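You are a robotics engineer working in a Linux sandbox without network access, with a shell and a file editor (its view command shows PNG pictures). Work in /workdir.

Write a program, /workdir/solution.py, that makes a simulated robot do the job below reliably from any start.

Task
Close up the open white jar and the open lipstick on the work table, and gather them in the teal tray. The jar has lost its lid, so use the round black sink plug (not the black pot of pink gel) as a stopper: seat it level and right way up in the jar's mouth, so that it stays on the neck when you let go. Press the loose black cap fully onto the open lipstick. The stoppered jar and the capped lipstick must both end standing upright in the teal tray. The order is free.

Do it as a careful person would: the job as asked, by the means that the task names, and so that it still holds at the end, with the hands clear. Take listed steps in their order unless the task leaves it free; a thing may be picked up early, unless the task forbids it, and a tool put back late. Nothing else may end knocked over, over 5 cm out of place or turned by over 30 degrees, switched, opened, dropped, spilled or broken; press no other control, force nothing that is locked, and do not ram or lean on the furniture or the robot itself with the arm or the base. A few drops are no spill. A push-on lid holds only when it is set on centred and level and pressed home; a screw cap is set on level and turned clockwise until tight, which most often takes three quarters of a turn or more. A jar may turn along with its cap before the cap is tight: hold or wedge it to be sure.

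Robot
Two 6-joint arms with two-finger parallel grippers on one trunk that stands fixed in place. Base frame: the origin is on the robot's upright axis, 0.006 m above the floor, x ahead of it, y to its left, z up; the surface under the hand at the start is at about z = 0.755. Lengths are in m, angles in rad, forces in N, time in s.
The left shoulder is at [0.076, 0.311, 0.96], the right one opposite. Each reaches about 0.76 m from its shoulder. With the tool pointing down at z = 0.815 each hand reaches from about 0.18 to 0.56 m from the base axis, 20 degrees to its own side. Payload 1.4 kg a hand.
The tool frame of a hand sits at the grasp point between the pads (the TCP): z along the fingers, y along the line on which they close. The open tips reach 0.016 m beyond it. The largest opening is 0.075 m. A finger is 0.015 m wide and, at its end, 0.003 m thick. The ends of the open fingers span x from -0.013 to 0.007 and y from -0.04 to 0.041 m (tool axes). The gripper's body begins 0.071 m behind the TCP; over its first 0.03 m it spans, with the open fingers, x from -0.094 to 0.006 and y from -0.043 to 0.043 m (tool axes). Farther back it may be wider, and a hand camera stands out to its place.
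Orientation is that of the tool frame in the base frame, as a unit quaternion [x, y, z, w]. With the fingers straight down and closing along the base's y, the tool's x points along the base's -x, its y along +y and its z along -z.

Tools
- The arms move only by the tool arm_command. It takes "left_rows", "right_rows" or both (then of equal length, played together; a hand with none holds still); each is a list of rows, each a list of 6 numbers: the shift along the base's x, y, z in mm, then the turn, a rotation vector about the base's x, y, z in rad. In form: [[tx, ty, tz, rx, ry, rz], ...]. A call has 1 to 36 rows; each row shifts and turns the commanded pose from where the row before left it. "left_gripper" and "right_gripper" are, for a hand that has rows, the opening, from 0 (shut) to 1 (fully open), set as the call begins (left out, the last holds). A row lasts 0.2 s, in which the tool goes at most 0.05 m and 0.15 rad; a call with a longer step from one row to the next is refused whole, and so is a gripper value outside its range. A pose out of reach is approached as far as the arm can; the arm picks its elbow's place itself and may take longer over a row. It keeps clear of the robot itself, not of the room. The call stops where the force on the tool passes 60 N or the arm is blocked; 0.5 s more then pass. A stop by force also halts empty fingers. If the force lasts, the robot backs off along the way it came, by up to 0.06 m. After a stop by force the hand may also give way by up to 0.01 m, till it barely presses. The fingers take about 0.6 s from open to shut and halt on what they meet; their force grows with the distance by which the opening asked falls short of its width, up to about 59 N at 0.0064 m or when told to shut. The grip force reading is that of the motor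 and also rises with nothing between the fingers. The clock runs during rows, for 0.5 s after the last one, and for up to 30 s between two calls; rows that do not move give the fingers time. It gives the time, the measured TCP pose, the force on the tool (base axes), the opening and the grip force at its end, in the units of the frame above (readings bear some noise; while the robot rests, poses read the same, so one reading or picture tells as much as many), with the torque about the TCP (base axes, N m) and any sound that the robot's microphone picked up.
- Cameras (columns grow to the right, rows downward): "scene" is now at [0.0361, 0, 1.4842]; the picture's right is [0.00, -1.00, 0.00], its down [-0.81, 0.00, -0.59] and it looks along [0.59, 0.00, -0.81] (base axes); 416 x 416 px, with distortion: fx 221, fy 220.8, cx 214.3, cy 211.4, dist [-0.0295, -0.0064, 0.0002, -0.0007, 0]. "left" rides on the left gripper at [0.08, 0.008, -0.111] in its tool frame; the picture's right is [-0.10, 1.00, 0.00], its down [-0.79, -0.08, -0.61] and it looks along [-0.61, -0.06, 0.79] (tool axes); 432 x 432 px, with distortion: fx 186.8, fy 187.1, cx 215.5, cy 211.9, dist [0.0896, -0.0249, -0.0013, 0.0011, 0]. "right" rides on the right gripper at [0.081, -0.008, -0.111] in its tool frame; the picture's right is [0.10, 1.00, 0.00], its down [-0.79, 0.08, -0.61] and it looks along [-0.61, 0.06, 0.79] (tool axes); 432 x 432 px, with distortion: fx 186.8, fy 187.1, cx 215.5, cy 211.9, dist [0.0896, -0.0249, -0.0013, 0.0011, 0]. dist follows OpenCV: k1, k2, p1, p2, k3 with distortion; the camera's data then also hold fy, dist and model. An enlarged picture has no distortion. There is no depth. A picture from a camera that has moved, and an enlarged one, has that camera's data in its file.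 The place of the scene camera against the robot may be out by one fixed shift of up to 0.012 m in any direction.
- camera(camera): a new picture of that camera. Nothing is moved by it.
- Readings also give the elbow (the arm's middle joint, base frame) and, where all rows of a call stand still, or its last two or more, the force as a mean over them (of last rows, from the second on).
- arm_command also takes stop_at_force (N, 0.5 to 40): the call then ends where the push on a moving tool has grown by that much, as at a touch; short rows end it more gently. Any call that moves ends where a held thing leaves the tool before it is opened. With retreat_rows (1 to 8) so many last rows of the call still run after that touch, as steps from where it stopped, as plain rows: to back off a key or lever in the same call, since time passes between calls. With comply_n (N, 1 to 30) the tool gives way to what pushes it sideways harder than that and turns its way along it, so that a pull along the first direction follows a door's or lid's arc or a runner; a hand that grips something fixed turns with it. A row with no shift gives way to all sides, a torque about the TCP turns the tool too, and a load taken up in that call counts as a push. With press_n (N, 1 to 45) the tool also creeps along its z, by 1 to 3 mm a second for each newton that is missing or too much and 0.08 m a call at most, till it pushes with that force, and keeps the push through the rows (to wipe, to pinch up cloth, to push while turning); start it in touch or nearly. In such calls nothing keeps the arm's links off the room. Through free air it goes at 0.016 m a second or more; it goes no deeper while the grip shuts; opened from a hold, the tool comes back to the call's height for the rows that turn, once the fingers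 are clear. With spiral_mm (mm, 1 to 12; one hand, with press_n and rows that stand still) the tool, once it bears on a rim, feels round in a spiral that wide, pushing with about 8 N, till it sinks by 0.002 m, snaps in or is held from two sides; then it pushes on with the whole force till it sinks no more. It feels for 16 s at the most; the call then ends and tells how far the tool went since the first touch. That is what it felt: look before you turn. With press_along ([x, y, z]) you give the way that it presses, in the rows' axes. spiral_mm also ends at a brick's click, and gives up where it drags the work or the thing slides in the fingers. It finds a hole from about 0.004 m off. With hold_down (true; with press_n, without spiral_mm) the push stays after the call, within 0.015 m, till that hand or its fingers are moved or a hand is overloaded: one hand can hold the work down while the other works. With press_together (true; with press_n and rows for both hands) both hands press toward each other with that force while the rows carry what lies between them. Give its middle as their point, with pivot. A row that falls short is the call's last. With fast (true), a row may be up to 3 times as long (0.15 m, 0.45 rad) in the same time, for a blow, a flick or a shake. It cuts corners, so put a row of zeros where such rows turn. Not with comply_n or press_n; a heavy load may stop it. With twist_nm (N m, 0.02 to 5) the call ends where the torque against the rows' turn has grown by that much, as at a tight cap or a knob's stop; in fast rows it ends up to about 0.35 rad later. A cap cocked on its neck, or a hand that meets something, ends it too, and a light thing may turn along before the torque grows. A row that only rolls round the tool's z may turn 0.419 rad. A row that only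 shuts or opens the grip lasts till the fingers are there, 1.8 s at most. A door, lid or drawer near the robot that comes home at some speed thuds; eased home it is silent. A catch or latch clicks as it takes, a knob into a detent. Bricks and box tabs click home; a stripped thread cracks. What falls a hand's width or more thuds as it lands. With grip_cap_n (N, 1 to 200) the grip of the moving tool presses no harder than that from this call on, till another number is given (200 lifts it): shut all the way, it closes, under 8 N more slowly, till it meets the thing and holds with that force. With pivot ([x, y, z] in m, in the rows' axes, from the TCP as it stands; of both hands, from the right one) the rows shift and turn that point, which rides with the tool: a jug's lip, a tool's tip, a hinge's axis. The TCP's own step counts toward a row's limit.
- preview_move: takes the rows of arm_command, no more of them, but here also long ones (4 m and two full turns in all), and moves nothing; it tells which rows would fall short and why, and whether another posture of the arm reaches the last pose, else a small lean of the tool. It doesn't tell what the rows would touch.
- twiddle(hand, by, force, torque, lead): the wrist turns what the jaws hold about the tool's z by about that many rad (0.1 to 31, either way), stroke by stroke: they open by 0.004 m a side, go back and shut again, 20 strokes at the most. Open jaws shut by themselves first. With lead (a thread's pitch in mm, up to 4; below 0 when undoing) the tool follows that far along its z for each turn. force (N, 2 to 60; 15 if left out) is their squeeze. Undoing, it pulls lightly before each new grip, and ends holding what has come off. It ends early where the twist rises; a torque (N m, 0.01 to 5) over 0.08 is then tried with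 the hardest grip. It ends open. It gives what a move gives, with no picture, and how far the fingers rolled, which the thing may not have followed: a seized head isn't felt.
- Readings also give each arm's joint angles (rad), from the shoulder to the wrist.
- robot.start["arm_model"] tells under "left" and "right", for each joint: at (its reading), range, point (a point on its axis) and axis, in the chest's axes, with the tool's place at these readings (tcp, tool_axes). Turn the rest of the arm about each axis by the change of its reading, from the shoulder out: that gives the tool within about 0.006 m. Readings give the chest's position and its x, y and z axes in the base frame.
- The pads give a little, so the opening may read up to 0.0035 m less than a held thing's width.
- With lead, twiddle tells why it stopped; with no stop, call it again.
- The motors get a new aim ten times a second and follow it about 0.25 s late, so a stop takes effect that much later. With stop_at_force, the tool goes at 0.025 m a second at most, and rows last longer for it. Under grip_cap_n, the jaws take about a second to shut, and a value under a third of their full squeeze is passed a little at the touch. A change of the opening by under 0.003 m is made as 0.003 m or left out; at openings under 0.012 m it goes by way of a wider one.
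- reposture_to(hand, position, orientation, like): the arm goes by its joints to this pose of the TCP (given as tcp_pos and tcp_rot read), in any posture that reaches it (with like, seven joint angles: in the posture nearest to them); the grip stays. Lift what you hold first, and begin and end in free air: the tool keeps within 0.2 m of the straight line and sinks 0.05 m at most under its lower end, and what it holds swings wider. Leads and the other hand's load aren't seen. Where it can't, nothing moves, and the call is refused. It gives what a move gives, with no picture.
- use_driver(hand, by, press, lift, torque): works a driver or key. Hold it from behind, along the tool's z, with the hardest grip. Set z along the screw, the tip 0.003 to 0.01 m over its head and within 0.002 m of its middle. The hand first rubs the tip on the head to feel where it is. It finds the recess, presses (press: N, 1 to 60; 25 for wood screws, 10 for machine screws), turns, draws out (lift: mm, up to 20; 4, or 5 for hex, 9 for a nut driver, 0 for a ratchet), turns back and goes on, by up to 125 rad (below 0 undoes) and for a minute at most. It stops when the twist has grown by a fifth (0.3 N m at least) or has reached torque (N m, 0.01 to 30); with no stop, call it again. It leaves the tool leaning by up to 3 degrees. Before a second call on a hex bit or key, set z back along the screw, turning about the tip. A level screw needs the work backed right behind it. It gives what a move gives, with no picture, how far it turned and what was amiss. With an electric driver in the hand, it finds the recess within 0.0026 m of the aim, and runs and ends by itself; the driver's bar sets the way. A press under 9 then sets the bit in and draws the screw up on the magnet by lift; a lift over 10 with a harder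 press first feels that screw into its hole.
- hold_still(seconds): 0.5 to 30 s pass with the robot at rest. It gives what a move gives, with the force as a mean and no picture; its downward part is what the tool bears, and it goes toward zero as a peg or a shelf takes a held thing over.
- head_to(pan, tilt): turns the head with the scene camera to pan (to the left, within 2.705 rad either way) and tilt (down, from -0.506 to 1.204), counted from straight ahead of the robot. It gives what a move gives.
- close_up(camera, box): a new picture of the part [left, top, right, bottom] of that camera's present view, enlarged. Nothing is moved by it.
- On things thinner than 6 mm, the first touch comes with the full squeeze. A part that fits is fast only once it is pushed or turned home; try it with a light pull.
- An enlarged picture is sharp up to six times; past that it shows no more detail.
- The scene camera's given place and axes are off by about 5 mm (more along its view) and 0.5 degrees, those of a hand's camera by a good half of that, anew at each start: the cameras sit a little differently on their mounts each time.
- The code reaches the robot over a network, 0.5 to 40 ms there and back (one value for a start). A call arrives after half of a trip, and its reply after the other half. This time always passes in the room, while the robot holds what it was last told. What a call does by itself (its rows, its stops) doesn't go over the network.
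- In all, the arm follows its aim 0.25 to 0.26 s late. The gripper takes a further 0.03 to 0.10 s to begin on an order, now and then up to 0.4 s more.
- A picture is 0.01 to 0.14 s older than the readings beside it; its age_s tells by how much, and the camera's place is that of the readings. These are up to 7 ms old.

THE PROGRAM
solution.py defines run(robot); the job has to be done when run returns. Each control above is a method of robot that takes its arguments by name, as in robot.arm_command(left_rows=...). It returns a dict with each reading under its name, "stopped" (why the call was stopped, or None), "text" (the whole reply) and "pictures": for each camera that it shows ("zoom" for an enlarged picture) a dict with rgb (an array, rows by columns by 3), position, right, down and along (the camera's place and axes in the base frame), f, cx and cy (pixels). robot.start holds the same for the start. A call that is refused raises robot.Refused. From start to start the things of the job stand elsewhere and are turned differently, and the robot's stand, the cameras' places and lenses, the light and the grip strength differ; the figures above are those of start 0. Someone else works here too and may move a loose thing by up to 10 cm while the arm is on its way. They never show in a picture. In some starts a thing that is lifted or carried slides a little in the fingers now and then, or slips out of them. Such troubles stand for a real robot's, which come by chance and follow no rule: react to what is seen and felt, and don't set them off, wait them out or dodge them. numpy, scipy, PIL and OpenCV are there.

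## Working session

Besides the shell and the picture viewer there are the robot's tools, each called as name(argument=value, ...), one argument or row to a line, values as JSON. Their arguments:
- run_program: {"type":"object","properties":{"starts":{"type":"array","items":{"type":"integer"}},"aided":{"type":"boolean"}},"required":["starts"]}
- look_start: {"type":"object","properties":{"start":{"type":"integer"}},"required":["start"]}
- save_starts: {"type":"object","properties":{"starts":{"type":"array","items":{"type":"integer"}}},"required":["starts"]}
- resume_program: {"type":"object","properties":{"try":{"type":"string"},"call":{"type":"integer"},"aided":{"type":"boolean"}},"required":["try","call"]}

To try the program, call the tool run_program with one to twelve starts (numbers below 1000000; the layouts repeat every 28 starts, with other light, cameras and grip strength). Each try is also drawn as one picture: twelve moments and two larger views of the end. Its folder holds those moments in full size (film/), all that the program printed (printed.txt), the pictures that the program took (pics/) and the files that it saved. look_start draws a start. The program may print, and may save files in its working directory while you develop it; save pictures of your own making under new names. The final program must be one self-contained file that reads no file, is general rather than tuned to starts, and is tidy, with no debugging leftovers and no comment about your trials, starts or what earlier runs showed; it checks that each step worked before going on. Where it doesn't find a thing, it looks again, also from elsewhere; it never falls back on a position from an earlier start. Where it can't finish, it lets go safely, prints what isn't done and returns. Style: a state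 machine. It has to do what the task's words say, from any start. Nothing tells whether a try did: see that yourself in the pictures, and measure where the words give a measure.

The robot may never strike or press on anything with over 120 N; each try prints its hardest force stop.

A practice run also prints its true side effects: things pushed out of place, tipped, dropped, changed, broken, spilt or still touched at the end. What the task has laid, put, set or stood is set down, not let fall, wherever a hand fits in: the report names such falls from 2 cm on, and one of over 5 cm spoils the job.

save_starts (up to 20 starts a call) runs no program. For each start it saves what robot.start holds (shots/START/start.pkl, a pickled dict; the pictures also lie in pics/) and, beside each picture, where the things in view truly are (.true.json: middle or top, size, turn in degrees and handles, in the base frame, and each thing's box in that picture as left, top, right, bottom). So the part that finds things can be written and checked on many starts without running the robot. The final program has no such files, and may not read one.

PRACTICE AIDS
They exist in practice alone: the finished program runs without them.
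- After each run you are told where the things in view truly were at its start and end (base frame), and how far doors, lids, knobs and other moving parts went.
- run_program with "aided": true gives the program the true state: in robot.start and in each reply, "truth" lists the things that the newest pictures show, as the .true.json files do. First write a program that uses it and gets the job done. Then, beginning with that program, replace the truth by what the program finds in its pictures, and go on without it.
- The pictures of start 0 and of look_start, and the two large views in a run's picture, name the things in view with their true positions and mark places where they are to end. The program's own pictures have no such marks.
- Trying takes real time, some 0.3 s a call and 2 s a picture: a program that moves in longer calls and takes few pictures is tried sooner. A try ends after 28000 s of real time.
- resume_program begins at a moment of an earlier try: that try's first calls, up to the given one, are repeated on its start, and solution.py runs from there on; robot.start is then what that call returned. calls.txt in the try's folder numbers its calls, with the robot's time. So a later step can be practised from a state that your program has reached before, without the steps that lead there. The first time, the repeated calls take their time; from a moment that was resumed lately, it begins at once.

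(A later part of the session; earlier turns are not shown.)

```bash
cd /workdir && cat dev/p3_*.py
```

```text
# -------------------------------------------------------------------------------------- vision

def tones(rgb):
    """Logarithms of brightness, of red over green and of green over blue."""
    log = np.log(np.asarray(rgb, np.float32) + 10)
    return np.stack([log.max(axis=-1), log[..., 0] - log[..., 1], log[..., 1] - log[..., 2]], axis=-1)


def ramp(x, zero, one):
    return np.clip((x - zero) / (one - zero), 0, 1)


# How much a pixel looks like each colour, from its tones relative to those of the table.
# The lipstick's black and gold mirror the tray, so both may have a teal tint.
COLOURS = {
    "wood": lambda v, r, y: ramp(np.maximum(abs(r), abs(y)), 0.2, 0.1) * ramp(v, -0.8, -0.6),
    "black": lambda v, r, y: (ramp(v, -0.55, -0.95) * ramp(r, 0.5, 0.25) * ramp(y, 0.6, 0.3)
                              * np.maximum(ramp(r, -0.7, -0.5), ramp(v, -1.15, -1.5))),
    "gold": lambda v, r, y: ramp(y - 0.45 * np.minimum(r, 0), 0.2, 0.55) * ramp(r, 0.7, 0.45),
    "red": lambda v, r, y: ramp(r, 0.4, 0.7) * ramp(y, 0.3, 0.0),
    "navy": lambda v, r, y: (ramp(r + y - 0.45 * ramp(v, -0.8, -1.3), -0.45, -0.8)
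                             * ramp(y - r, 0.3, 0.1) * ramp(v, -0.1, -0.4)),
    "teal": lambda v, r, y: ramp(r, -0.35, -0.6) * ramp(y - r, -0.1, 0.1) * ramp(y, 0.2, 0.0),
    "hollow": lambda v, r, y: ramp(v, -0.15, -0.55) * ramp(r + y, 0.1, -0.1) * ramp(r + y, -1.0, -0.75),
}


def table_tone(rgb, expected=None):
    """The tones of the wooden table top in a picture."""
    t = tones(rgb[::4, ::4]).reshape(-1, 3)
    if expected is None:
        wood = (t[:, 1] + t[:, 2] > 0.1) & (t[:, 1] < 0.55) & (t[:, 1] > -0.15) & (t[:, 2] < 0.7)
        wood &= t[:, 0] > np.percentile(t[:, 0], 90) - 0.45
    else:
        wood = (np.abs(t[:, 1:] - expected[1:]).max(axis=1) < 0.15) & (t[:, 0] > expected[0] - 0.9)
    if wood.mean() < 0.04:
        return np.median(t, axis=0) if expected is None else expected
    return np.median(t[wood], axis=0)


def slack(across=0.0, height=0.0, tilt=0.0, yaw=0.0):
    """How far a pose may be off, from mm and degrees."""
    return np.maximum(np.r_[across * MM, across * MM, height * MM, tilt * DEG, tilt * DEG, yaw * DEG], 1e-6)


class Body:
    """A shape at a pose, and how well the pictures bear that out."""

    def __init__(self, shape, pose, doubt=None):
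        self.shape, self.pose = shape, pose
        self.doubt = doubt          # None: only hides other things, and is not fitted
        self.match = 0.0            # agreement of the colours, 0 to 1
        self.support = 0.0          # share of the outline that lies on edges

    @property
    def middle(self):
        return self.pose.apply(self.shape.middle)

    @property
    def points(self):
        return self.pose.apply(self.shape.points)

    @property
    def score(self):
        return self.match * self.support

    def within(self, across, height, tilt, yaw):
        """Set the doubt, in mm and degrees. A round thing that stands upright shows no turn."""
        self.doubt = slack(across, height, tilt, yaw if self.shape.period or self.pose.lying else 0)
        return self

    def distances(self, points):
        local = self.pose.inverse().apply(points)
        if self.shape.period is None:
            local = np.c_[np.hypot(local[:, 0], local[:, 1]), np.zeros(len(local)), local[:, 2]]
        local, low, high = local[:, None], self.shape.boxes[:, 0], self.shape.boxes[:, 1]
        return np.linalg.norm(local - np.clip(local, low, high), axis=2).min(axis=1)


class View:
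    """An undistorted picture. The camera sits at `mount` on whatever has the pose `pose`."""

    def __init__(self, picture, pose, mount, doubt, table=None):
        self.rgb = np.asarray(picture["rgb"], np.float32)
        self.f, self.centre = picture["f"], np.array([picture["cx"], picture["cy"]])
        self.size = self.rgb.shape[0]
        self.pose, self.mount, self.doubt = pose, mount, doubt
        self.table = table_tone(self.rgb, table)
        self._tones = tones(cv2.GaussianBlur(self.rgb, (0, 0), 0.6)) - self.table
        self._maps = {}

    @property
    def camera(self):
        return self.pose @ self.mount

    def project(self, points):
        local = self.camera.inverse().apply(points)
        return local[..., :2] / np.maximum(local[..., 2:], 0.01) * self.f + self.centre

    def ray(self, pixel):
        return self.camera.R @ np.r_[(pixel - self.centre) / self.f, 1]

    def on_level(self, pixel, z):
        ray, origin = self.ray(pixel), self.camera.p
        return origin + ray * (z - origin[2]) / min(ray[2], -0.05)

    def scale(self, point):
        """Pixels per metre at a point."""
        return self.f / max(self.camera.inverse().apply(point)[2], 0.01)

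    def colour(self, name):
        if name not in self._maps:
            self._maps[name] = COLOURS[name](*np.moveaxis(self._tones, -1, 0)).astype(np.float32)
        return self._maps[name]


def layers(view, bodies):
    """(body, colour, outline in space, outline in the picture) of all parts, back to front."""
    result = []
    for body in bodies:
        eye = body.pose.inverse().apply(view.camera.p)
        for colour, points in sorted(body.shape.parts, key=lambda part: -abs(part[1][:, 2].mean() - eye[2])):
            if colour == "gloss" and eye[2] - body.shape.height > 0.7 * norm(eye[:2]):
                continue
            points = body.pose.apply(points)
            pixels = view.project(points)
            hull = cv2.convexHull(pixels.astype(np.float32), returnPoints=False)[:, 0]
            result.append((body, colour, points[hull], pixels[hull]))
    return result


def paint(parts, size, origin=0, zoom=1.0):
    """A picture of which part is in front at each pixel; len(parts) where there is none."""
    image = np.full((size[1], size[0]), len(parts), np.uint8)
    for index, (_, _, _, pixels) in enumerate(parts):
        cv2.fillConvexPoly(image, np.round(((pixels + 0.5) * zoom - 0.5 - origin) * 16).astype(np.int32), index, shift=4)
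    return image


def slide(view, body, reach, scene=None):
    """Slide a body's colour template up to `reach` pixels; return the best match and its shift."""
    parts = layers(view, scene or [body])
    own = np.vstack([pixels for owner, _, _, pixels in parts if owner is body])
    zoom = 1 / max(1, round(view.scale(body.middle) * MM))
    band = max(2, round(3 * MM * view.scale(body.middle) * zoom))
    low = np.floor(own.min(axis=0) * zoom).astype(int) - band - 1
    size = np.ceil(own.max(axis=0) * zoom).astype(int) + band + 2 - low
    reach = int(reach * zoom) + 1
    if size.max() > 3 * view.size:
        return 0.0, np.zeros(2)
    labels = paint(parts, size, low, zoom)
    first = [owner for owner, *_ in parts].index(body)
    window = np.float32([[1, 0, reach - low[0]], [0, 1, reach - low[1]]])
    disc = cv2.getStructuringElement(cv2.MORPH_ELLIPSE, (2 * band + 1, 2 * band + 1))
    score = 1.0
    for mark in body.shape.marks:
        inside = np.float32([owner is body and colour == mark for owner, colour, *_ in parts] + [0])[labels]
        telling = np.float32([colour not in (mark, "chrome", "gloss") and (owner is body or index < first)
                              for index, (owner, colour, *_) in enumerate(parts)] + [1])[labels]
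        around = cv2.dilate(inside, disc) * telling
        if inside.sum() < 8 or around.sum() < 8:
            continue
        seen = cv2.resize(view.colour(mark), None, fx=zoom, fy=zoom, interpolation=cv2.INTER_AREA)
        seen = cv2.warpAffine(seen, window, tuple(int(n) for n in size + 2 * reach), flags=cv2.INTER_NEAREST,
                              borderValue=0.4)
        contrast = cv2.matchTemplate(seen, inside / inside.sum() - around / around.sum(), cv2.TM_CCORR)
        score = score * np.maximum(contrast, 1e-4) ** (1 / len(body.shape.marks))
    if np.isscalar(score):
        return 0.0, np.zeros(2)
    _, best, _, place = cv2.minMaxLoc(score)
    return best, (np.array(place) - reach) / zoom


class Edges:
    """Points on a body's visible outline in one view, and the edges that lie across each."""

    STEP = 0.5      # pixels between samples across the outline
    KEEP = 4        # edges kept for each point
    BLURRED = {"red": "gold", "gloss": "black"}     # borders that reflections make unreliable
    ALONE = {"black": 0.3, "teal": 1.0}             # how surely a colour does not go on beyond the outline

    def __init__(self, view, body, parts, labels, reach):
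        self.view, self.body = view, body
        colours = np.array([colour for _, colour, *_ in parts] + ["none"])
        spacing = np.clip(view.scale(body.middle) * 0.8 * MM, 1.5, 5.0)
        rows = [self._trace(index, part, colours, labels, spacing, reach)
                for index, part in enumerate(parts) if part[0] is body]
        points, self.pixels, self.normals, self.offsets, self.strengths = (np.concatenate(x) for x in zip(*rows))
        self.local = body.pose.inverse().apply(points)

    def _trace(self, index, part, colours, labels, spacing, reach):
        _, colour, corners, outline = part
        sides = np.roll(outline, -1, axis=0) - outline
        lengths = np.linalg.norm(sides, axis=1) + 1e-9
        ends = np.cumsum(lengths)
        at = np.arange(spacing / 2, ends[-1], spacing)
        side = np.searchsorted(ends, at)
        share = 1 - (ends[side] - at) / lengths[side]
        points = corners[side] + (np.roll(corners, -1, axis=0) - corners)[side] * share[:, None]
        normals = sides[side, ::-1] * [1, -1] / lengths[side, None]
        pixels = self.view.project(points)

        def label(distance):
            x, y = np.clip(np.round(pixels + normals * distance).astype(int), 0, self.view.size - 1).T
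            return labels[y, x]

        outer = label(2.0)
        keep = (label(-1.0) == index) & (colours[outer] != colour) & ((outer < index) | (colours[outer] == "none"))
        keep &= colours[outer] != self.BLURRED.get(colour)
        keep &= ((pixels > 3) & (pixels < self.view.size - 4)).all(axis=1)
        return (points[keep], pixels[keep], normals[keep], *self._search(colour, pixels[keep], normals[keep], reach))

    def _search(self, colour, pixels, normals, reach):
        if not len(pixels):
            return np.zeros((2, 0, self.KEEP))
        along = np.arange(-reach - 3, reach + 3.01, self.STEP)
        line = pixels[:, None] + normals[:, None] * along[None, :, None]
        beside = (normals[:, ::-1] * [1, -1])[:, None]
        profile = np.mean([cv2.remap(self.view.rgb, (line + beside * k).astype(np.float32), None, cv2.INTER_LINEAR,
                                     borderMode=cv2.BORDER_REPLICATE) for k in (-1, 0, 1)], axis=0)
        profile = cv2.GaussianBlur(profile, (5, 1), 0.9)
        change = np.linalg.norm(np.gradient(profile, self.STEP, axis=1), axis=2)
        before, here, after = change[:, 3:-5], change[:, 4:-4], change[:, 5:-3]
        sharpness = here - 0.5 * np.minimum(change[:, :-8], change[:, 8:])
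        strength = ramp(sharpness / (profile[:, 4:-4].max(axis=2) + 20), 0.02, 0.2) * ((here >= before) & (here > after))
        if colour in COLOURS:
            like = COLOURS[colour](*np.moveaxis(tones(profile) - self.view.table, -1, 0))
            if colour in ("black", "navy", "hollow"):
                light = np.log(profile.sum(axis=2) + 30)
                strength *= ramp(light[:, 5:-3] - light[:, 3:-5], -0.03, 0.03)
            strength *= (0.15 + 0.85 * like[:, :-8]) * (1 - self.ALONE.get(colour, 0.85) * like[:, 8:])
        offset = along[4:-4] + self.STEP * np.clip((before - after) / (2 * np.minimum(before - 2 * here + after, -1e-6)),
                                                   -0.5, 0.5)
        best = np.argsort(-strength, axis=1)[:, :self.KEEP]
        return np.take_along_axis(offset, best, 1), np.take_along_axis(strength, best, 1)

    def misses(self, width):
        """For each point: pixels to its likeliest edge, and how far that edge is trusted."""
        moved = ((self.view.project(self.body.pose.apply(self.local)) - self.pixels) * self.normals).sum(axis=1)
        gaps = self.offsets - moved[:, None]
        likelihood = self.strengths * np.exp(-0.5 * (gaps / width) ** 2)
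        rows, best = np.arange(len(gaps)), likelihood.argmax(axis=1)
        return gaps[rows, best], likelihood[rows, best] / (likelihood[rows, best] + 0.15)

    def slopes(self):
        """How each point moves across the outline with a step of the body, and with one of the view."""
        camera, points = self.view.camera, self.body.pose.apply(self.local)
        local = camera.inverse().apply(points)
        depth = local[:, 2:]
        pull = np.c_[self.normals, -(self.normals * local[:, :2]).sum(axis=1, keepdims=True) / depth]
        pull = pull * self.view.f / depth @ camera.R.T
        return (np.c_[pull, np.cross(points - self.body.pose.p, pull)],
                -np.c_[pull, np.cross(points - self.view.pose.p, pull)])

    @property
    def support(self):
        gaps, trust = self.misses(1.5)
        limit = max(1.0, 0.3 * MM * self.view.scale(self.body.middle))
        return float(np.mean((np.abs(gaps) < limit) & (trust > 0.15))) if len(gaps) >= 12 else 0.0


def fit(views, bodies, reach=2.5 * MM):
    """Adjust bodies (listed back to front) and views, each within its doubt, until outlines lie on edges.

    Returns the final Edges by (view, body)."""
    fitted = [body for body in bodies if body.doubt is not None]
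    nodes = fitted + views
    priors = [node.pose for node in nodes]
    stiffness = np.concatenate([node.doubt for node in nodes]) ** -2.0
    slot = {node: np.arange(6 * i, 6 * i + 6) for i, node in enumerate(nodes)}
    for share in (1.0, 0.6, 0.3, 0.12, 0.05):
        traced, widths = {}, {}
        for view in views:
            parts = layers(view, bodies)
            labels = paint(parts, (view.size, view.size))
            for body in fitted:
                widths[view, body] = max(0.7, 0.7 * share * reach * view.scale(body.middle))
                traced[view, body] = Edges(view, body, parts, labels, int(2.5 * widths[view, body]) + 2)
        for _ in range(4):
            normal = np.diag(stiffness)
            pull = stiffness * np.concatenate([node.pose.step_to(prior) for node, prior in zip(nodes, priors)])
            for (view, body), edges in traced.items():
                gaps, trust = edges.misses(widths[view, body])
                slopes, slots = np.hstack(edges.slopes()), np.r_[slot[body], slot[view]]
                noise = np.hypot(1.5 * widths[view, body], 0.5 * MM * view.scale(body.middle))
                weighted = slopes.T * trust / noise ** 2
                normal[np.ix_(slots, slots)] += weighted @ slopes
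                pull[slots] += weighted @ gaps
            step = np.linalg.solve(normal, pull)
            for node in nodes:
                node.pose = node.pose.stepped(step[slot[node]])
    for body in fitted:
        body.support = traced[views[0], body].support
        body.match = slide(views[0], body, 0, bodies)[0]
    return traced


def best_fit(view, scene, body, guesses, reach):
    """Fit a body from each guess, first within a wide reach, and keep the best result. The first guess is favoured."""
    results = []
    for body.pose in guesses:
        if reach:
            fit([view], scene, reach)
        fit([view], scene)
        rank = body.match ** 0.5 * body.support ** 3 * (1 if results else 1.3)
        results.append((rank, body.pose, body.match, body.support))
        if body.match > 0.5 and body.support > 0.92:
            break
    _, body.pose, body.match, body.support = max(results, key=lambda result: result[0])


def sweep(view, shape, tilt, level, cells=3):
    """Search a whole view for a shape that rests at this tilt and level; best first."""
    found = []
    for cell in itertools.product(range(cells), repeat=2):
        pixel = (np.array(cell) + 0.5) * view.size / cells
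        trials = []
        for pose in shape.resting(tilt):
            body = Body(shape, pose.raised(level))
            body.pose = body.pose.shifted(view.on_level(pixel, body.middle[2]) - body.middle)
            body.match, shift = slide(view, body, view.size / cells / 2)
            body.pose = body.pose.shifted(view.on_level(pixel + shift, body.middle[2]) - body.middle)
            trials.append(body)
        found.append(max(trials, key=lambda body: body.match))
    return sorted(found, key=lambda body: -body.match)
```

```bash
cd /workdir && cat dev/p4_*.py
```

```text
# ---------------------------------------------------------------------------------------- arms

class Setback(Exception):
    """A step did not work out; the job takes stock and tries again."""


def camera_pose(picture):
    axes = np.c_[picture["right"], picture["down"], picture["along"]]
    return Pose(picture["position"], Rotation.from_matrix(axes).as_matrix())


def attitude(heading, lean):
    """The tool's orientation with the fingers leaning from straight down toward a heading."""
    return turn(UP * heading) @ turn([0, np.pi - lean, 0])


def heading_of(rotation):
    return np.arctan2(-rotation[0, 1], rotation[1, 1])


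def hand_spheres(width):
    """Centres (tool frame) and radii of balls that cover the fingers, the gripper's body and the camera."""
    half = width / 2 / MM
    one_side = np.array([[0, half + 1, 11, 5], [-5, half + 1, -4, 8], [-14, half + 4, -28, 15], [-20, half + 8, -52, 22],
                         [-18, 22, -95, 26], [-70, 22, -95, 26], [90, 4, -124, 32]]) * MM
    balls = np.vstack([one_side, one_side * [1, -1, 1, 1]])
    return balls[:, :3], balls[:, 3]


def squared(held):
    """The nearest pose (tool frame) in which a held thing sits square and centred between the pads."""
    angle = np.arctan2(held.pose.R[1, 1], held.pose.R[1, 0])
    if held.shape.period:
        angle -= wrap(angle, held.shape.period)
    face = held.pose.R @ turn(UP * angle)[:, 0]
    return Pose(held.pose.p * [1, 0, 1], swing(face, [0, 1, 0]) @ held.pose.R)


class Arm:
    """One arm. `reading` is the pose that the robot reports; all other poses are corrected by sight."""

    JOINTS = [0, 1, 3, 4, 5, 6]
    FINE = [0, 1, 3]                                        # among these: shoulder yaw, shoulder pitch, wrist pitch
    EASY = np.array([0, 0.4, 1.6, 0.7, 1.57, 0])            # a posture far from all limits
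    STIFFNESS = np.array([80, 80, 80, 10, 10, 10])          # N m / rad
    PLAY = 12 * MM                                          # how far the command travels up or down before the arm does
    OPENING = 75 * MM
    PAD = np.array([-2, 0, 6]) * MM                         # where the fingers pinch, in the tool's frame

    def __init__(self, robot, side):
        self.robot, self.side = robot, side
        self.sign = 1 if side == "left" else -1
        model = robot.start["arm_model"][side]
        chest = Pose(robot.start["chest position"], Rotation.from_matrix(robot.start["chest axes"]).as_matrix().T)
        self.zero, self.limits = np.array(model["at"])[self.JOINTS], np.array(model["range"])[self.JOINTS]
        self.limits[2, 0] = 0.5                             # the elbow stays bent
        self.pivots = chest.apply(model["point"])[self.JOINTS]
        self.axes = [chest.R @ model["axis"][j] / norm(model["axis"][j]) for j in self.JOINTS]
        self.tool = chest @ Pose(model["tcp"], Rotation.from_matrix(model["tool_axes"]).as_matrix().T)
        self.error = np.zeros(6)                            # the step from the reading to the true pose
        self.proven = np.zeros(6)                           # that step at the end of the last errand
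        self.held = None                                    # a Body in the tool's frame
        self.parked = self.calibrated = False
        self.heard = ""                                     # the sounds so far
        self.read(robot.start)
        self.mount = self.reading.inverse() @ camera_pose(robot.start["pictures"][side])

    def read(self, reply):
        rotation = Rotation.from_quat(reply[self.side + "_tcp_rot"]).as_matrix()
        self.reading = Pose(reply[self.side + "_tcp_pos"], rotation)
        self.width = reply[self.side + "_gripper_width"]
        self.heard += str(reply.get("heard") or "")

    @property
    def pose(self):
        return self.reading.stepped(self.error)

    @property
    def load(self):
        """The pose of the held thing."""
        return self.pose @ self.held.pose

    def heading_to(self, point):
        return np.arctan2(*(point - self.pivots[0])[1::-1])

    def chain(self, angles):
        """The tool's pose at these joint angles, and its Jacobian."""
        link, axes, pivots = Pose(), [], []
        for axis, pivot, angle in zip(self.axes, self.pivots, angles - self.zero):
            axes.append(link.R @ axis)
            pivots.append(link.apply(pivot))
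            rotation = turn(axis * angle)
            link = link @ Pose(pivot - rotation @ pivot, rotation)
        tool = link @ self.tool
        return tool, np.c_[np.cross(axes, tool.p - pivots), axes].T

    def posture(self, pose):
        """The joint angles for a pose, and by how much they stay off their limits (below 0: out of reach)."""
        angles = self.EASY.copy()
        for _ in range(16):
            tool, jacobian = self.chain(angles)
            miss = tool.step_to(pose)
            if norm(miss) < 1e-4:
                return angles, min((angles - self.limits[:, 0]).min(), (self.limits[:, 1] - angles).min())
            step = np.linalg.solve(jacobian.T @ jacobian + 1e-5 * np.eye(6), jacobian.T @ miss)
            angles += step * min(1, 0.5 / np.abs(step).max())
        return angles, -1.0

    def reaches(self, *poses, margin=0.2):
        return all(self.posture(pose.stepped(-self.error))[1] > margin for pose in poses)

    def hemmed_in(self, shift):
        """Whether the other arm would be in the way of this shift."""
        return "other arm" in self.robot.preview_move(**{self.side + "_rows": [[*(shift / MM), 0, 0, 0]]})["text"]

    def step(self, step, pace=30 * MM, **options):
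        """Shift (step[:3]) and turn (step[3:]) the commanded pose, easing in and out."""
        count = min(36, int(1.6 * max(norm(step[:3]) / pace, norm(step[3:]) / 0.13)) + 1)
        shares = np.sin((np.arange(count) + 0.5) * np.pi / count)
        options[self.side + "_rows"] = np.outer(shares / shares.sum(), np.r_[step[:3] / MM, step[3:]]).tolist()
        reply = self.robot.arm_command(**options)
        self.read(reply)
        if self.held and self.width < self.held.shape.grip_width - 12 * MM:
            name, self.held = self.held.shape.name, None
            raise Setback(f"the {name} slipped out of the fingers")
        if reply["stopped"]:
            raise Setback(f"the {self.side} arm was stopped: {reply['stopped']}")

    def shift(self, shift):
        self.step(np.r_[shift, 0, 0, 0], 15 * MM)

    def move(self, goal, pace=30 * MM, within=np.inf):
        """Go to a pose. Friction leaves the arm short, so top the move up, but by no more than friction explains."""
        self.parked = False
        self.step(self.pose.step_to(goal), pace)
        extra = np.zeros(3)
        for _ in range(3):
            if norm(goal.p - self.pose.p) < within or norm(extra) > self.PLAY:
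                break
            extra += goal.p - self.pose.p
            self.step(self.pose.step_to(goal), pace)

    def park(self):
        """Go aside, out of the head's view."""
        if not self.parked:
            if self.pose.p[2] < CRUISE:
                self.move(self.pose.at_height(CRUISE + 10 * MM))
            self.move(Pose([0.22, 0.47 * self.sign, 1.0], attitude(0, 0)), 45 * MM)
            self.parked, self.error = True, self.proven

    def grip(self, width, force=200):
        self.step(np.zeros(6), grip_cap_n=force, **{self.side + "_gripper": min(1.0, width / self.OPENING)})

    def levers(self):
        """How the tool, and how the foot of its load, move with each joint."""
        jacobian = self.chain(self.posture(self.reading)[0])[1]
        return jacobian, jacobian[:3] + np.cross(jacobian[3:].T, self.load.p - self.pose.p).T

    def nudge(self, shift):
        """Shift the load a little with as few joints as possible, since each of them sticks and slips."""
        jacobian, foot = self.levers()
        self.step(jacobian[:, self.FINE] @ np.linalg.solve(foot[:, self.FINE], shift), 15 * MM)

    @property
    def arc(self):
        """How the load moves when the shoulder alone raises it by one unit."""
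        arc = self.levers()[1][:, 1]
        return arc / arc[2]

    def ease_up(self, height):
        """Raise the load by the shoulder alone. In a straight move the other joints start first and drag it."""
        start = self.load.p[2]
        for _ in range(14):
            if self.load.p[2] < start + height:
                self.nudge(self.arc * 3 * MM)

    def push(self, force):
        """Bear down by so many more newtons. The soft joints give unevenly, so the step is not vertical."""
        jacobian, foot = self.levers()
        self.step(jacobian @ (foot[2] * -force / self.STIFFNESS), 6 * MM)
```

```bash
cd /workdir && cat dev/p5_*.py
```

```text
# ------------------------------------------------------------------------- what is on the table

class Table:
    """What the cameras have shown of the things, in the frame of the head's camera."""

    SURE = {TRAY: 0.4, JAR: 0.14, PLUG: 0.62, LIPSTICK: 0.3, CAPPED: 0.3, CAP: 0.38}    # least score of a find

    def __init__(self, robot, arms):
        self.robot, self.arms = robot, arms
        self.head = None        # pose of the head's camera
        self.tone = None        # colour of the table top
        self.things = {}        # Body by Shape, where last seen
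        self.missing = set()    # the shapes that the latest look did not find
        self.leeway = 50 * MM   # how far an arm can be from where it is thought to be
        self.clutter = None     # tree of the points that are not bare table, apart from those things

    def pose_of(self, shape):
        """The pose of a thing; None stands for the table itself."""
        if shape in self.missing:
            raise Setback(f"cannot find the {shape.name}")
        return self.things[shape].pose if shape else Pose()

    def other(self, arm):
        return next(other for other in self.arms if other is not arm)

    # ---- pictures

    def clear_view(self):
        for arm in self.arms:
            if not arm.held:
                arm.park()

    def zoom(self, camera, pose, mount, points, margin=0.0):
        """An enlarged view of some points with a margin around them."""
        lens = self.robot.start["pictures"][camera]
        size = len(lens["rgb"])
        local = (pose @ mount).inverse().apply(points)
        depth = np.maximum(local[:, 2:], 0.03)
        rays = np.clip(np.vstack([(local[:, :2] + side * margin) / depth for side in (-1, 1)]), -1.2, 1.2)
        spread = (rays ** 2).sum(axis=1, keepdims=True)
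        pixels = rays * (1 + lens["dist"][0] * spread + lens["dist"][1] * spread ** 2) * lens["f"] + [lens["cx"], lens["cy"]]
        half = int(np.clip(np.ptp(pixels, axis=0).max() / 2, size / 12, size / 2))
        x, y = (int(n) for n in np.clip((pixels.min(axis=0) + pixels.max(axis=0)) / 2, half, size - half))
        reply = self.robot.close_up(camera=camera, box=[x - half, y - half, x + half, y + half])
        return View(reply["pictures"]["zoom"], pose, mount, slack(), self.tone)

    def head_view(self, points, margin):
        return self.zoom("scene", self.head, Pose(), points, margin)

    def hand_view(self, arm, points, margin):
        return self.zoom(arm.side, arm.pose, arm.mount, points, margin)

    def overview(self):
        return [self.head_view([[0.435, y, LEVEL]], 0.22) for y in (0.22, 0, -0.22)]

    def scene(self, view, body):
        """A body among the other known things, back to front."""
        others = [Body(shape, thing.pose) for shape, thing in self.things.items()
                  if shape not in (body.shape, TRAY, *self.missing)
                  and view.camera.inverse().apply(thing.points)[:, 2].min() > 15 * MM]
        return sorted(others + [body], key=lambda thing: -norm(thing.middle - view.camera.p))

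    # ---- setting up

    def aim_head(self):
        self.robot.head_to(pan=0.0, tilt=1.05)
        self.head = camera_pose(self.robot.camera(camera="scene")["pictures"]["scene"])
        self.tone = self.head_view([[0.43, 0, LEVEL]], 0.15).table

    def calibrate(self, arm):
        """Find where a hand's camera really sits, from how it sees the fingers."""
        body = Body(fingers(arm.width), arm.pose, slack(4, 4))
        view = self.hand_view(arm, arm.pose.apply([[0, 0, 8 * MM]]), arm.width / 2 + 16 * MM)
        for reach in (8 * MM, 2 * MM):
            fit([view], [body], reach)
        arm.calibrated = body.support > 0.5
        if arm.calibrated:
            arm.mount = body.pose.inverse() @ view.camera

    # ---- finding things

    def measure(self, view, body, reach, turns=()):
        """Move a body to where a view shows it, up to `reach` away, also trying it turned by these angles."""
        scene = self.scene(view, body)
        shift = slide(view, body, reach * view.scale(body.middle), scene)[1]
        slid = body.pose.shifted(view.on_level(view.project(body.middle) + shift, body.middle[2]) - body.middle)
        guesses = [body.pose, slid] + [Pose(slid.p, turn(UP * angle) @ slid.R) for angle in turns]
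        best_fit(view, scene, body, guesses, 5 * MM if body.shape is TRAY else 0)
        return body

    def confirm(self, look, shape, pose, trust=1.0):
        """Measure a thing in a close view of where it is expected; None if it is not there."""
        body = Body(shape, pose).within(10, 0 if self.things else 15, 0, 15)
        turns = np.radians([-22, 22, 45] if shape.period == 90 * DEG and not pose.lying else [])
        self.measure(look(body.points, 25 * MM), body, 15 * MM, turns)
        return body if body.score * trust > self.SURE[shape] and body.support > 0.45 else None

    def revisit(self, shape):
        """Look for a thing where it was last seen, and for a lid also on what it belongs to."""
        if shape in self.things and (body := self.confirm(self.head_view, shape, self.things[shape].pose, 1.6)):
            return body
        vessel, heights = PERCHES.get(shape, (None, []))
        for height in heights if vessel in self.things else []:
            perch = self.things[vessel].pose @ Pose(UP * height)
            body = self.confirm(self.head_view, shape, perch, 1.3)
            if body and norm(body.pose.p - perch.p) < 0.4 * vessel.radius:
                return body
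        return None

    def lookouts(self):
        """Cameras with their views of the table: the head's, the head's closer and wider, then each hand's."""
        look = self.head_view
        yield look, self.overview()
        yield look, [look([[x, y, LEVEL]], 0.17) for x in (0.33, 0.58) for y in np.linspace(-0.5, 0.5, 5)]
        for arm in self.arms:
            self.other(arm).park()
            arm.move(Pose([0.4, 0.3 * arm.sign, LEVEL + 0.2], attitude(-75 * DEG * arm.sign, 10 * DEG)))
            if TRAY not in self.missing:
                with contextlib.suppress(Setback):
                    self.sight(arm, TRAY, 70 * MM, tilt=4)
            look = functools.partial(self.hand_view, arm)
            yield look, [look([[0.45, y * arm.sign, LEVEL]], 0.17) for y in (0.2, 0, -0.25)]

    def plausible(self, body):
        """A thing can be neither inside another nor where there has always been clutter."""
        others = [thing for shape, thing in self.things.items() if shape not in (body.shape, TRAY, *self.missing)]
        if body.shape is not TRAY and any(thing.distances([body.middle])[0] < 4 * MM for thing in others):
            return False
        return not self.clutter or np.mean(self.clutter.query((body.points + body.middle)[:, :2] / 2)[0] < 4 * MM) < 0.3

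    def search(self, shape, look, views):
        """The best find of a shape in some views, or None."""
        hints = []
        for view, tilt in itertools.product(views, shape.rests):
            trust = 1.0 if not tilt else 0.9 if self.clutter else 0.6
            for body in filter(self.plausible, sweep(view, shape, tilt, LEVEL)[:4]):
                self.measure(view, body.within(10, 0 if self.things else 15, 0, 10), 5 * MM)
                hints.append((body.score * trust, body.pose, trust))
        hints = sorted(hints, key=lambda hint: -hint[0])[:4]
        finds = [self.confirm(look, shape, pose, trust) for score, pose, trust in hints
                 if score > 0.7 * max(self.SURE[shape], hints[0][0])]
        return max(filter(None, finds), key=lambda body: body.score, default=None)

    def enter(self, shape, body):
        if body:
            self.things[shape] = body
            self.missing.discard(shape)
        else:
            self.missing.add(shape)

    def forget_all_but(self, shapes):
        self.things = {shape: thing for shape, thing in self.things.items() if shape in shapes}
        self.missing.intersection_update(shapes)

    def take_stock(self, shapes, effort=None):
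        """Look for each of these things where it is likely to be, and if need be from so many lookouts."""
        self.clear_view()
        for shape in reversed(shapes):
            self.enter(shape, self.revisit(shape))
        lookouts = itertools.islice(self.lookouts(), effort)
        while self.missing.intersection(shapes) and (lookout := next(lookouts, None)):
            look, views = lookout
            for shape in [shape for shape in shapes if shape in self.missing]:
                body = self.search(shape, look, views)
                if body and not self.things:        # the first find tells how high the head is above the table
                    rise = LEVEL - body.points[:, 2].min()
                    self.head = self.head.raised(rise)
                    for node in views + [body]:
                        node.pose = node.pose.raised(rise)
                self.enter(shape, body)
        self.clear_view()

    def map_clutter(self):
        grid = np.array(list(itertools.product(np.arange(0.1, 0.85, 5 * MM), np.arange(-0.6, 0.6, 5 * MM), [LEVEL])))
        taken = np.zeros(len(grid), bool)
        for view in self.overview():
            parts = layers(view, self.things.values())
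            known = cv2.dilate(np.uint8(paint(parts, (view.size, view.size)) < len(parts)), np.ones((11, 11)))
            foreign = cv2.medianBlur(np.uint8((view.colour("wood") < 0.5) & (known == 0)), 5)
            x, y = np.clip(np.round(view.project(grid)).astype(int) + 1, 0, view.size + 1).T
            taken |= np.pad(foreign, 1)[y, x] > 0
        self.clutter = cKDTree(grid[taken, :2])

    # ---- guiding a hand

    def sight(self, arm, shape, reach, tilt=0.3):
        """Correct an arm's pose by where its camera sees a resting thing, up to `reach` from the expected place."""
        known = self.things[shape].pose
        body = Body(shape, known).within(reach / MM, reach / MM, tilt, 2 + tilt)
        view = self.hand_view(arm, body.points, reach + 3 * MM)
        scene = self.scene(view, body) + self.hand(arm)
        shift = slide(view, body, reach * view.scale(body.middle), scene)[1]
        slid = known.shifted(view.camera.R[:, :2] @ shift / view.scale(body.middle))
        guesses = [known, slid, slid.raised(6 * MM)]        # a shadow draws the template toward the foot
        best_fit(view, scene, body, guesses, max(4 * MM, 0.2 * shape.radius) if reach > 10 * MM else 0)
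        if body.support < (0.55 if shape is TRAY else 0.45) or body.match < 0.2:
            raise Setback(f"the {shape.name} is not where it was")
        error = arm.reading.step_to(known @ body.pose.inverse() @ arm.pose)
        if norm((error - arm.proven)[:3]) > max(self.leeway, reach):
            self.leeway += 8 * MM       # should this recur, it is the arm that is off
            raise Setback(f"the {shape.name} has been moved")
        arm.error = error

    def prove(self, arm):
        """Two things have agreed on this arm's error, which is mostly the head camera's and so common to both arms."""
        other = self.other(arm)
        if not arm.proven.any():
            other.proven = other.error = np.r_[arm.error[:3], 0, 0, 0]
            self.leeway = 35 * MM
        arm.proven = arm.error

    @staticmethod
    def hand(arm):
        held = [Body(arm.held.shape, arm.load)] if arm.held else []
        return held + [Body(fingers(arm.width), arm.pose)]

    def sight_load(self, arm):
        """Measure how the held thing sits in the fingers, in which it may have slid down."""
        shape, seat, down = arm.held.shape, squared(arm.held), -arm.pose.R[2]
        body = Body(shape, seat, np.r_[3 * MM, 0.7 * MM, 3 * MM, 1 * DEG, 2 * DEG, 1 * DEG])
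        scene = [body, Body(fingers(arm.width), Pose())]
        view = self.zoom(arm.side, Pose(), arm.mount, np.vstack([body.points, body.points + down * 15 * MM]), 8 * MM)

        def likeness(pose):
            body.pose = pose
            return slide(view, body, 1.5 * MM * view.scale(body.middle), scene)[0]

        slid = max((seat.shifted(down * slip * MM) for slip in range(-9, 33, 3)), key=likeness)
        best_fit(view, scene, body, [seat, slid, slid.shifted(down * -6 * MM)], 4 * MM)
        if body.support < 0.45 or body.match < 0.2:
            raise Setback(f"cannot make out the {shape.name} in the fingers")
        arm.held.pose = body.pose

    def sight_pair(self, arm, helper, free):
        """Measure the held cap against the lipstick from two sides.

        While the lipstick stands `free` it shows which way is up; after that the resting helper does."""
        cap, hand = self.hand(arm)
        known = self.things[LIPSTICK]
        stick = Body(LIPSTICK, known.pose, slack(3, 3, 3, 3))
        cap.doubt = slack(2, 2, 3, 0.5) if free else slack(0.5, 1, 0, 0)
        points = np.vstack([stick.points, cap.points])
        views = [self.hand_view(viewer, points, 5 * MM) for viewer in (arm, helper)]
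        views[1].doubt = slack(2, 2, 1, 1) if free else slack(1, 1, 0.1, 0.1)
        edges = fit(views, [stick, cap, hand], 4 * MM)
        note('helper', edges[views[1], stick].support, edges[views[1], cap].support)
        if min(stick.support, cap.support, edges[views[1], stick].support) < 0.35:
            raise Setback("lost sight of the lipstick under the cap")
        anchor = known.pose @ stick.pose.inverse() if free else helper.pose @ views[1].pose.inverse()
        arm.held.pose = arm.pose.inverse() @ cap.pose
        known.pose = anchor @ stick.pose
        for viewer, view in zip((arm, helper), views):
            viewer.error = viewer.reading.step_to(anchor @ view.pose)

    # ---- room

    def clearance(self, pose, width, ignore, held=None):
        """The least distance from a hand at this pose, and from what it holds, to the things and the table."""
        centres, radii = hand_spheres(width)
        centres = pose.apply(centres)
        least = (centres[:, 2] - radii - LEVEL)[radii > 20 * MM].min()
        if held:
            points = pose.apply(held.points[::3])
            centres, radii = np.vstack([centres, points]), np.r_[radii, np.zeros(len(points))]
        return min([least] + [(thing.distances(centres) - radii).min()
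                              for shape, thing in self.things.items() if shape not in ignore])

    def openness(self, eye, point, ignore):
        """The least distance from a line of sight to the things that could block it."""
        line = np.linspace(eye, point, 30)
        return min([1.0] + [thing.distances(line).min()
                            for shape, thing in self.things.items() if shape not in ignore + [TRAY]])

    def free_spot(self, near, shape, avoid):
        """A point on the table close to `near` with room for a thing, and off the points to avoid."""
        offsets = np.arange(-0.12, 0.121, 0.015)
        spots = np.array(list(itertools.product(near[0] + offsets, near[1] + offsets, [LEVEL])))
        room = [self.clutter.query(spots[:, :2])[0]] if self.clutter else []
        room += [np.linalg.norm((spots - point)[:, :2], axis=1) for point in avoid]
        for other, thing in self.things.items():
            if other is not shape:
                outline = cv2.convexHull(thing.points[:, :2].astype(np.float32))
                room.append([-cv2.pointPolygonTest(outline, (x, y), True) for x, y, _ in spots])
        crowding = np.maximum(0, shape.radius + 25 * MM - np.min(room, axis=0))
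        return spots[np.argmin(np.linalg.norm(spots - near, axis=1) + 10 * crowding)]

    def is_on(self, shape, onto):
        """Whether a thing was just seen upright in the tray, or level and centred on the jar."""
        if not {shape, onto} <= self.things.keys() - self.missing:
            return False
        place = self.pose_of(onto).inverse() @ self.pose_of(shape)
        if onto is JAR:
            return place.tilt < 5 * DEG and norm(place.p - UP * JAR.height) < 3.2 * MM
        return place.tilt < 5 * DEG and (np.abs(place.p[:2]) < TRAY_INSIDE - 0.6 * shape.radius).all()
```

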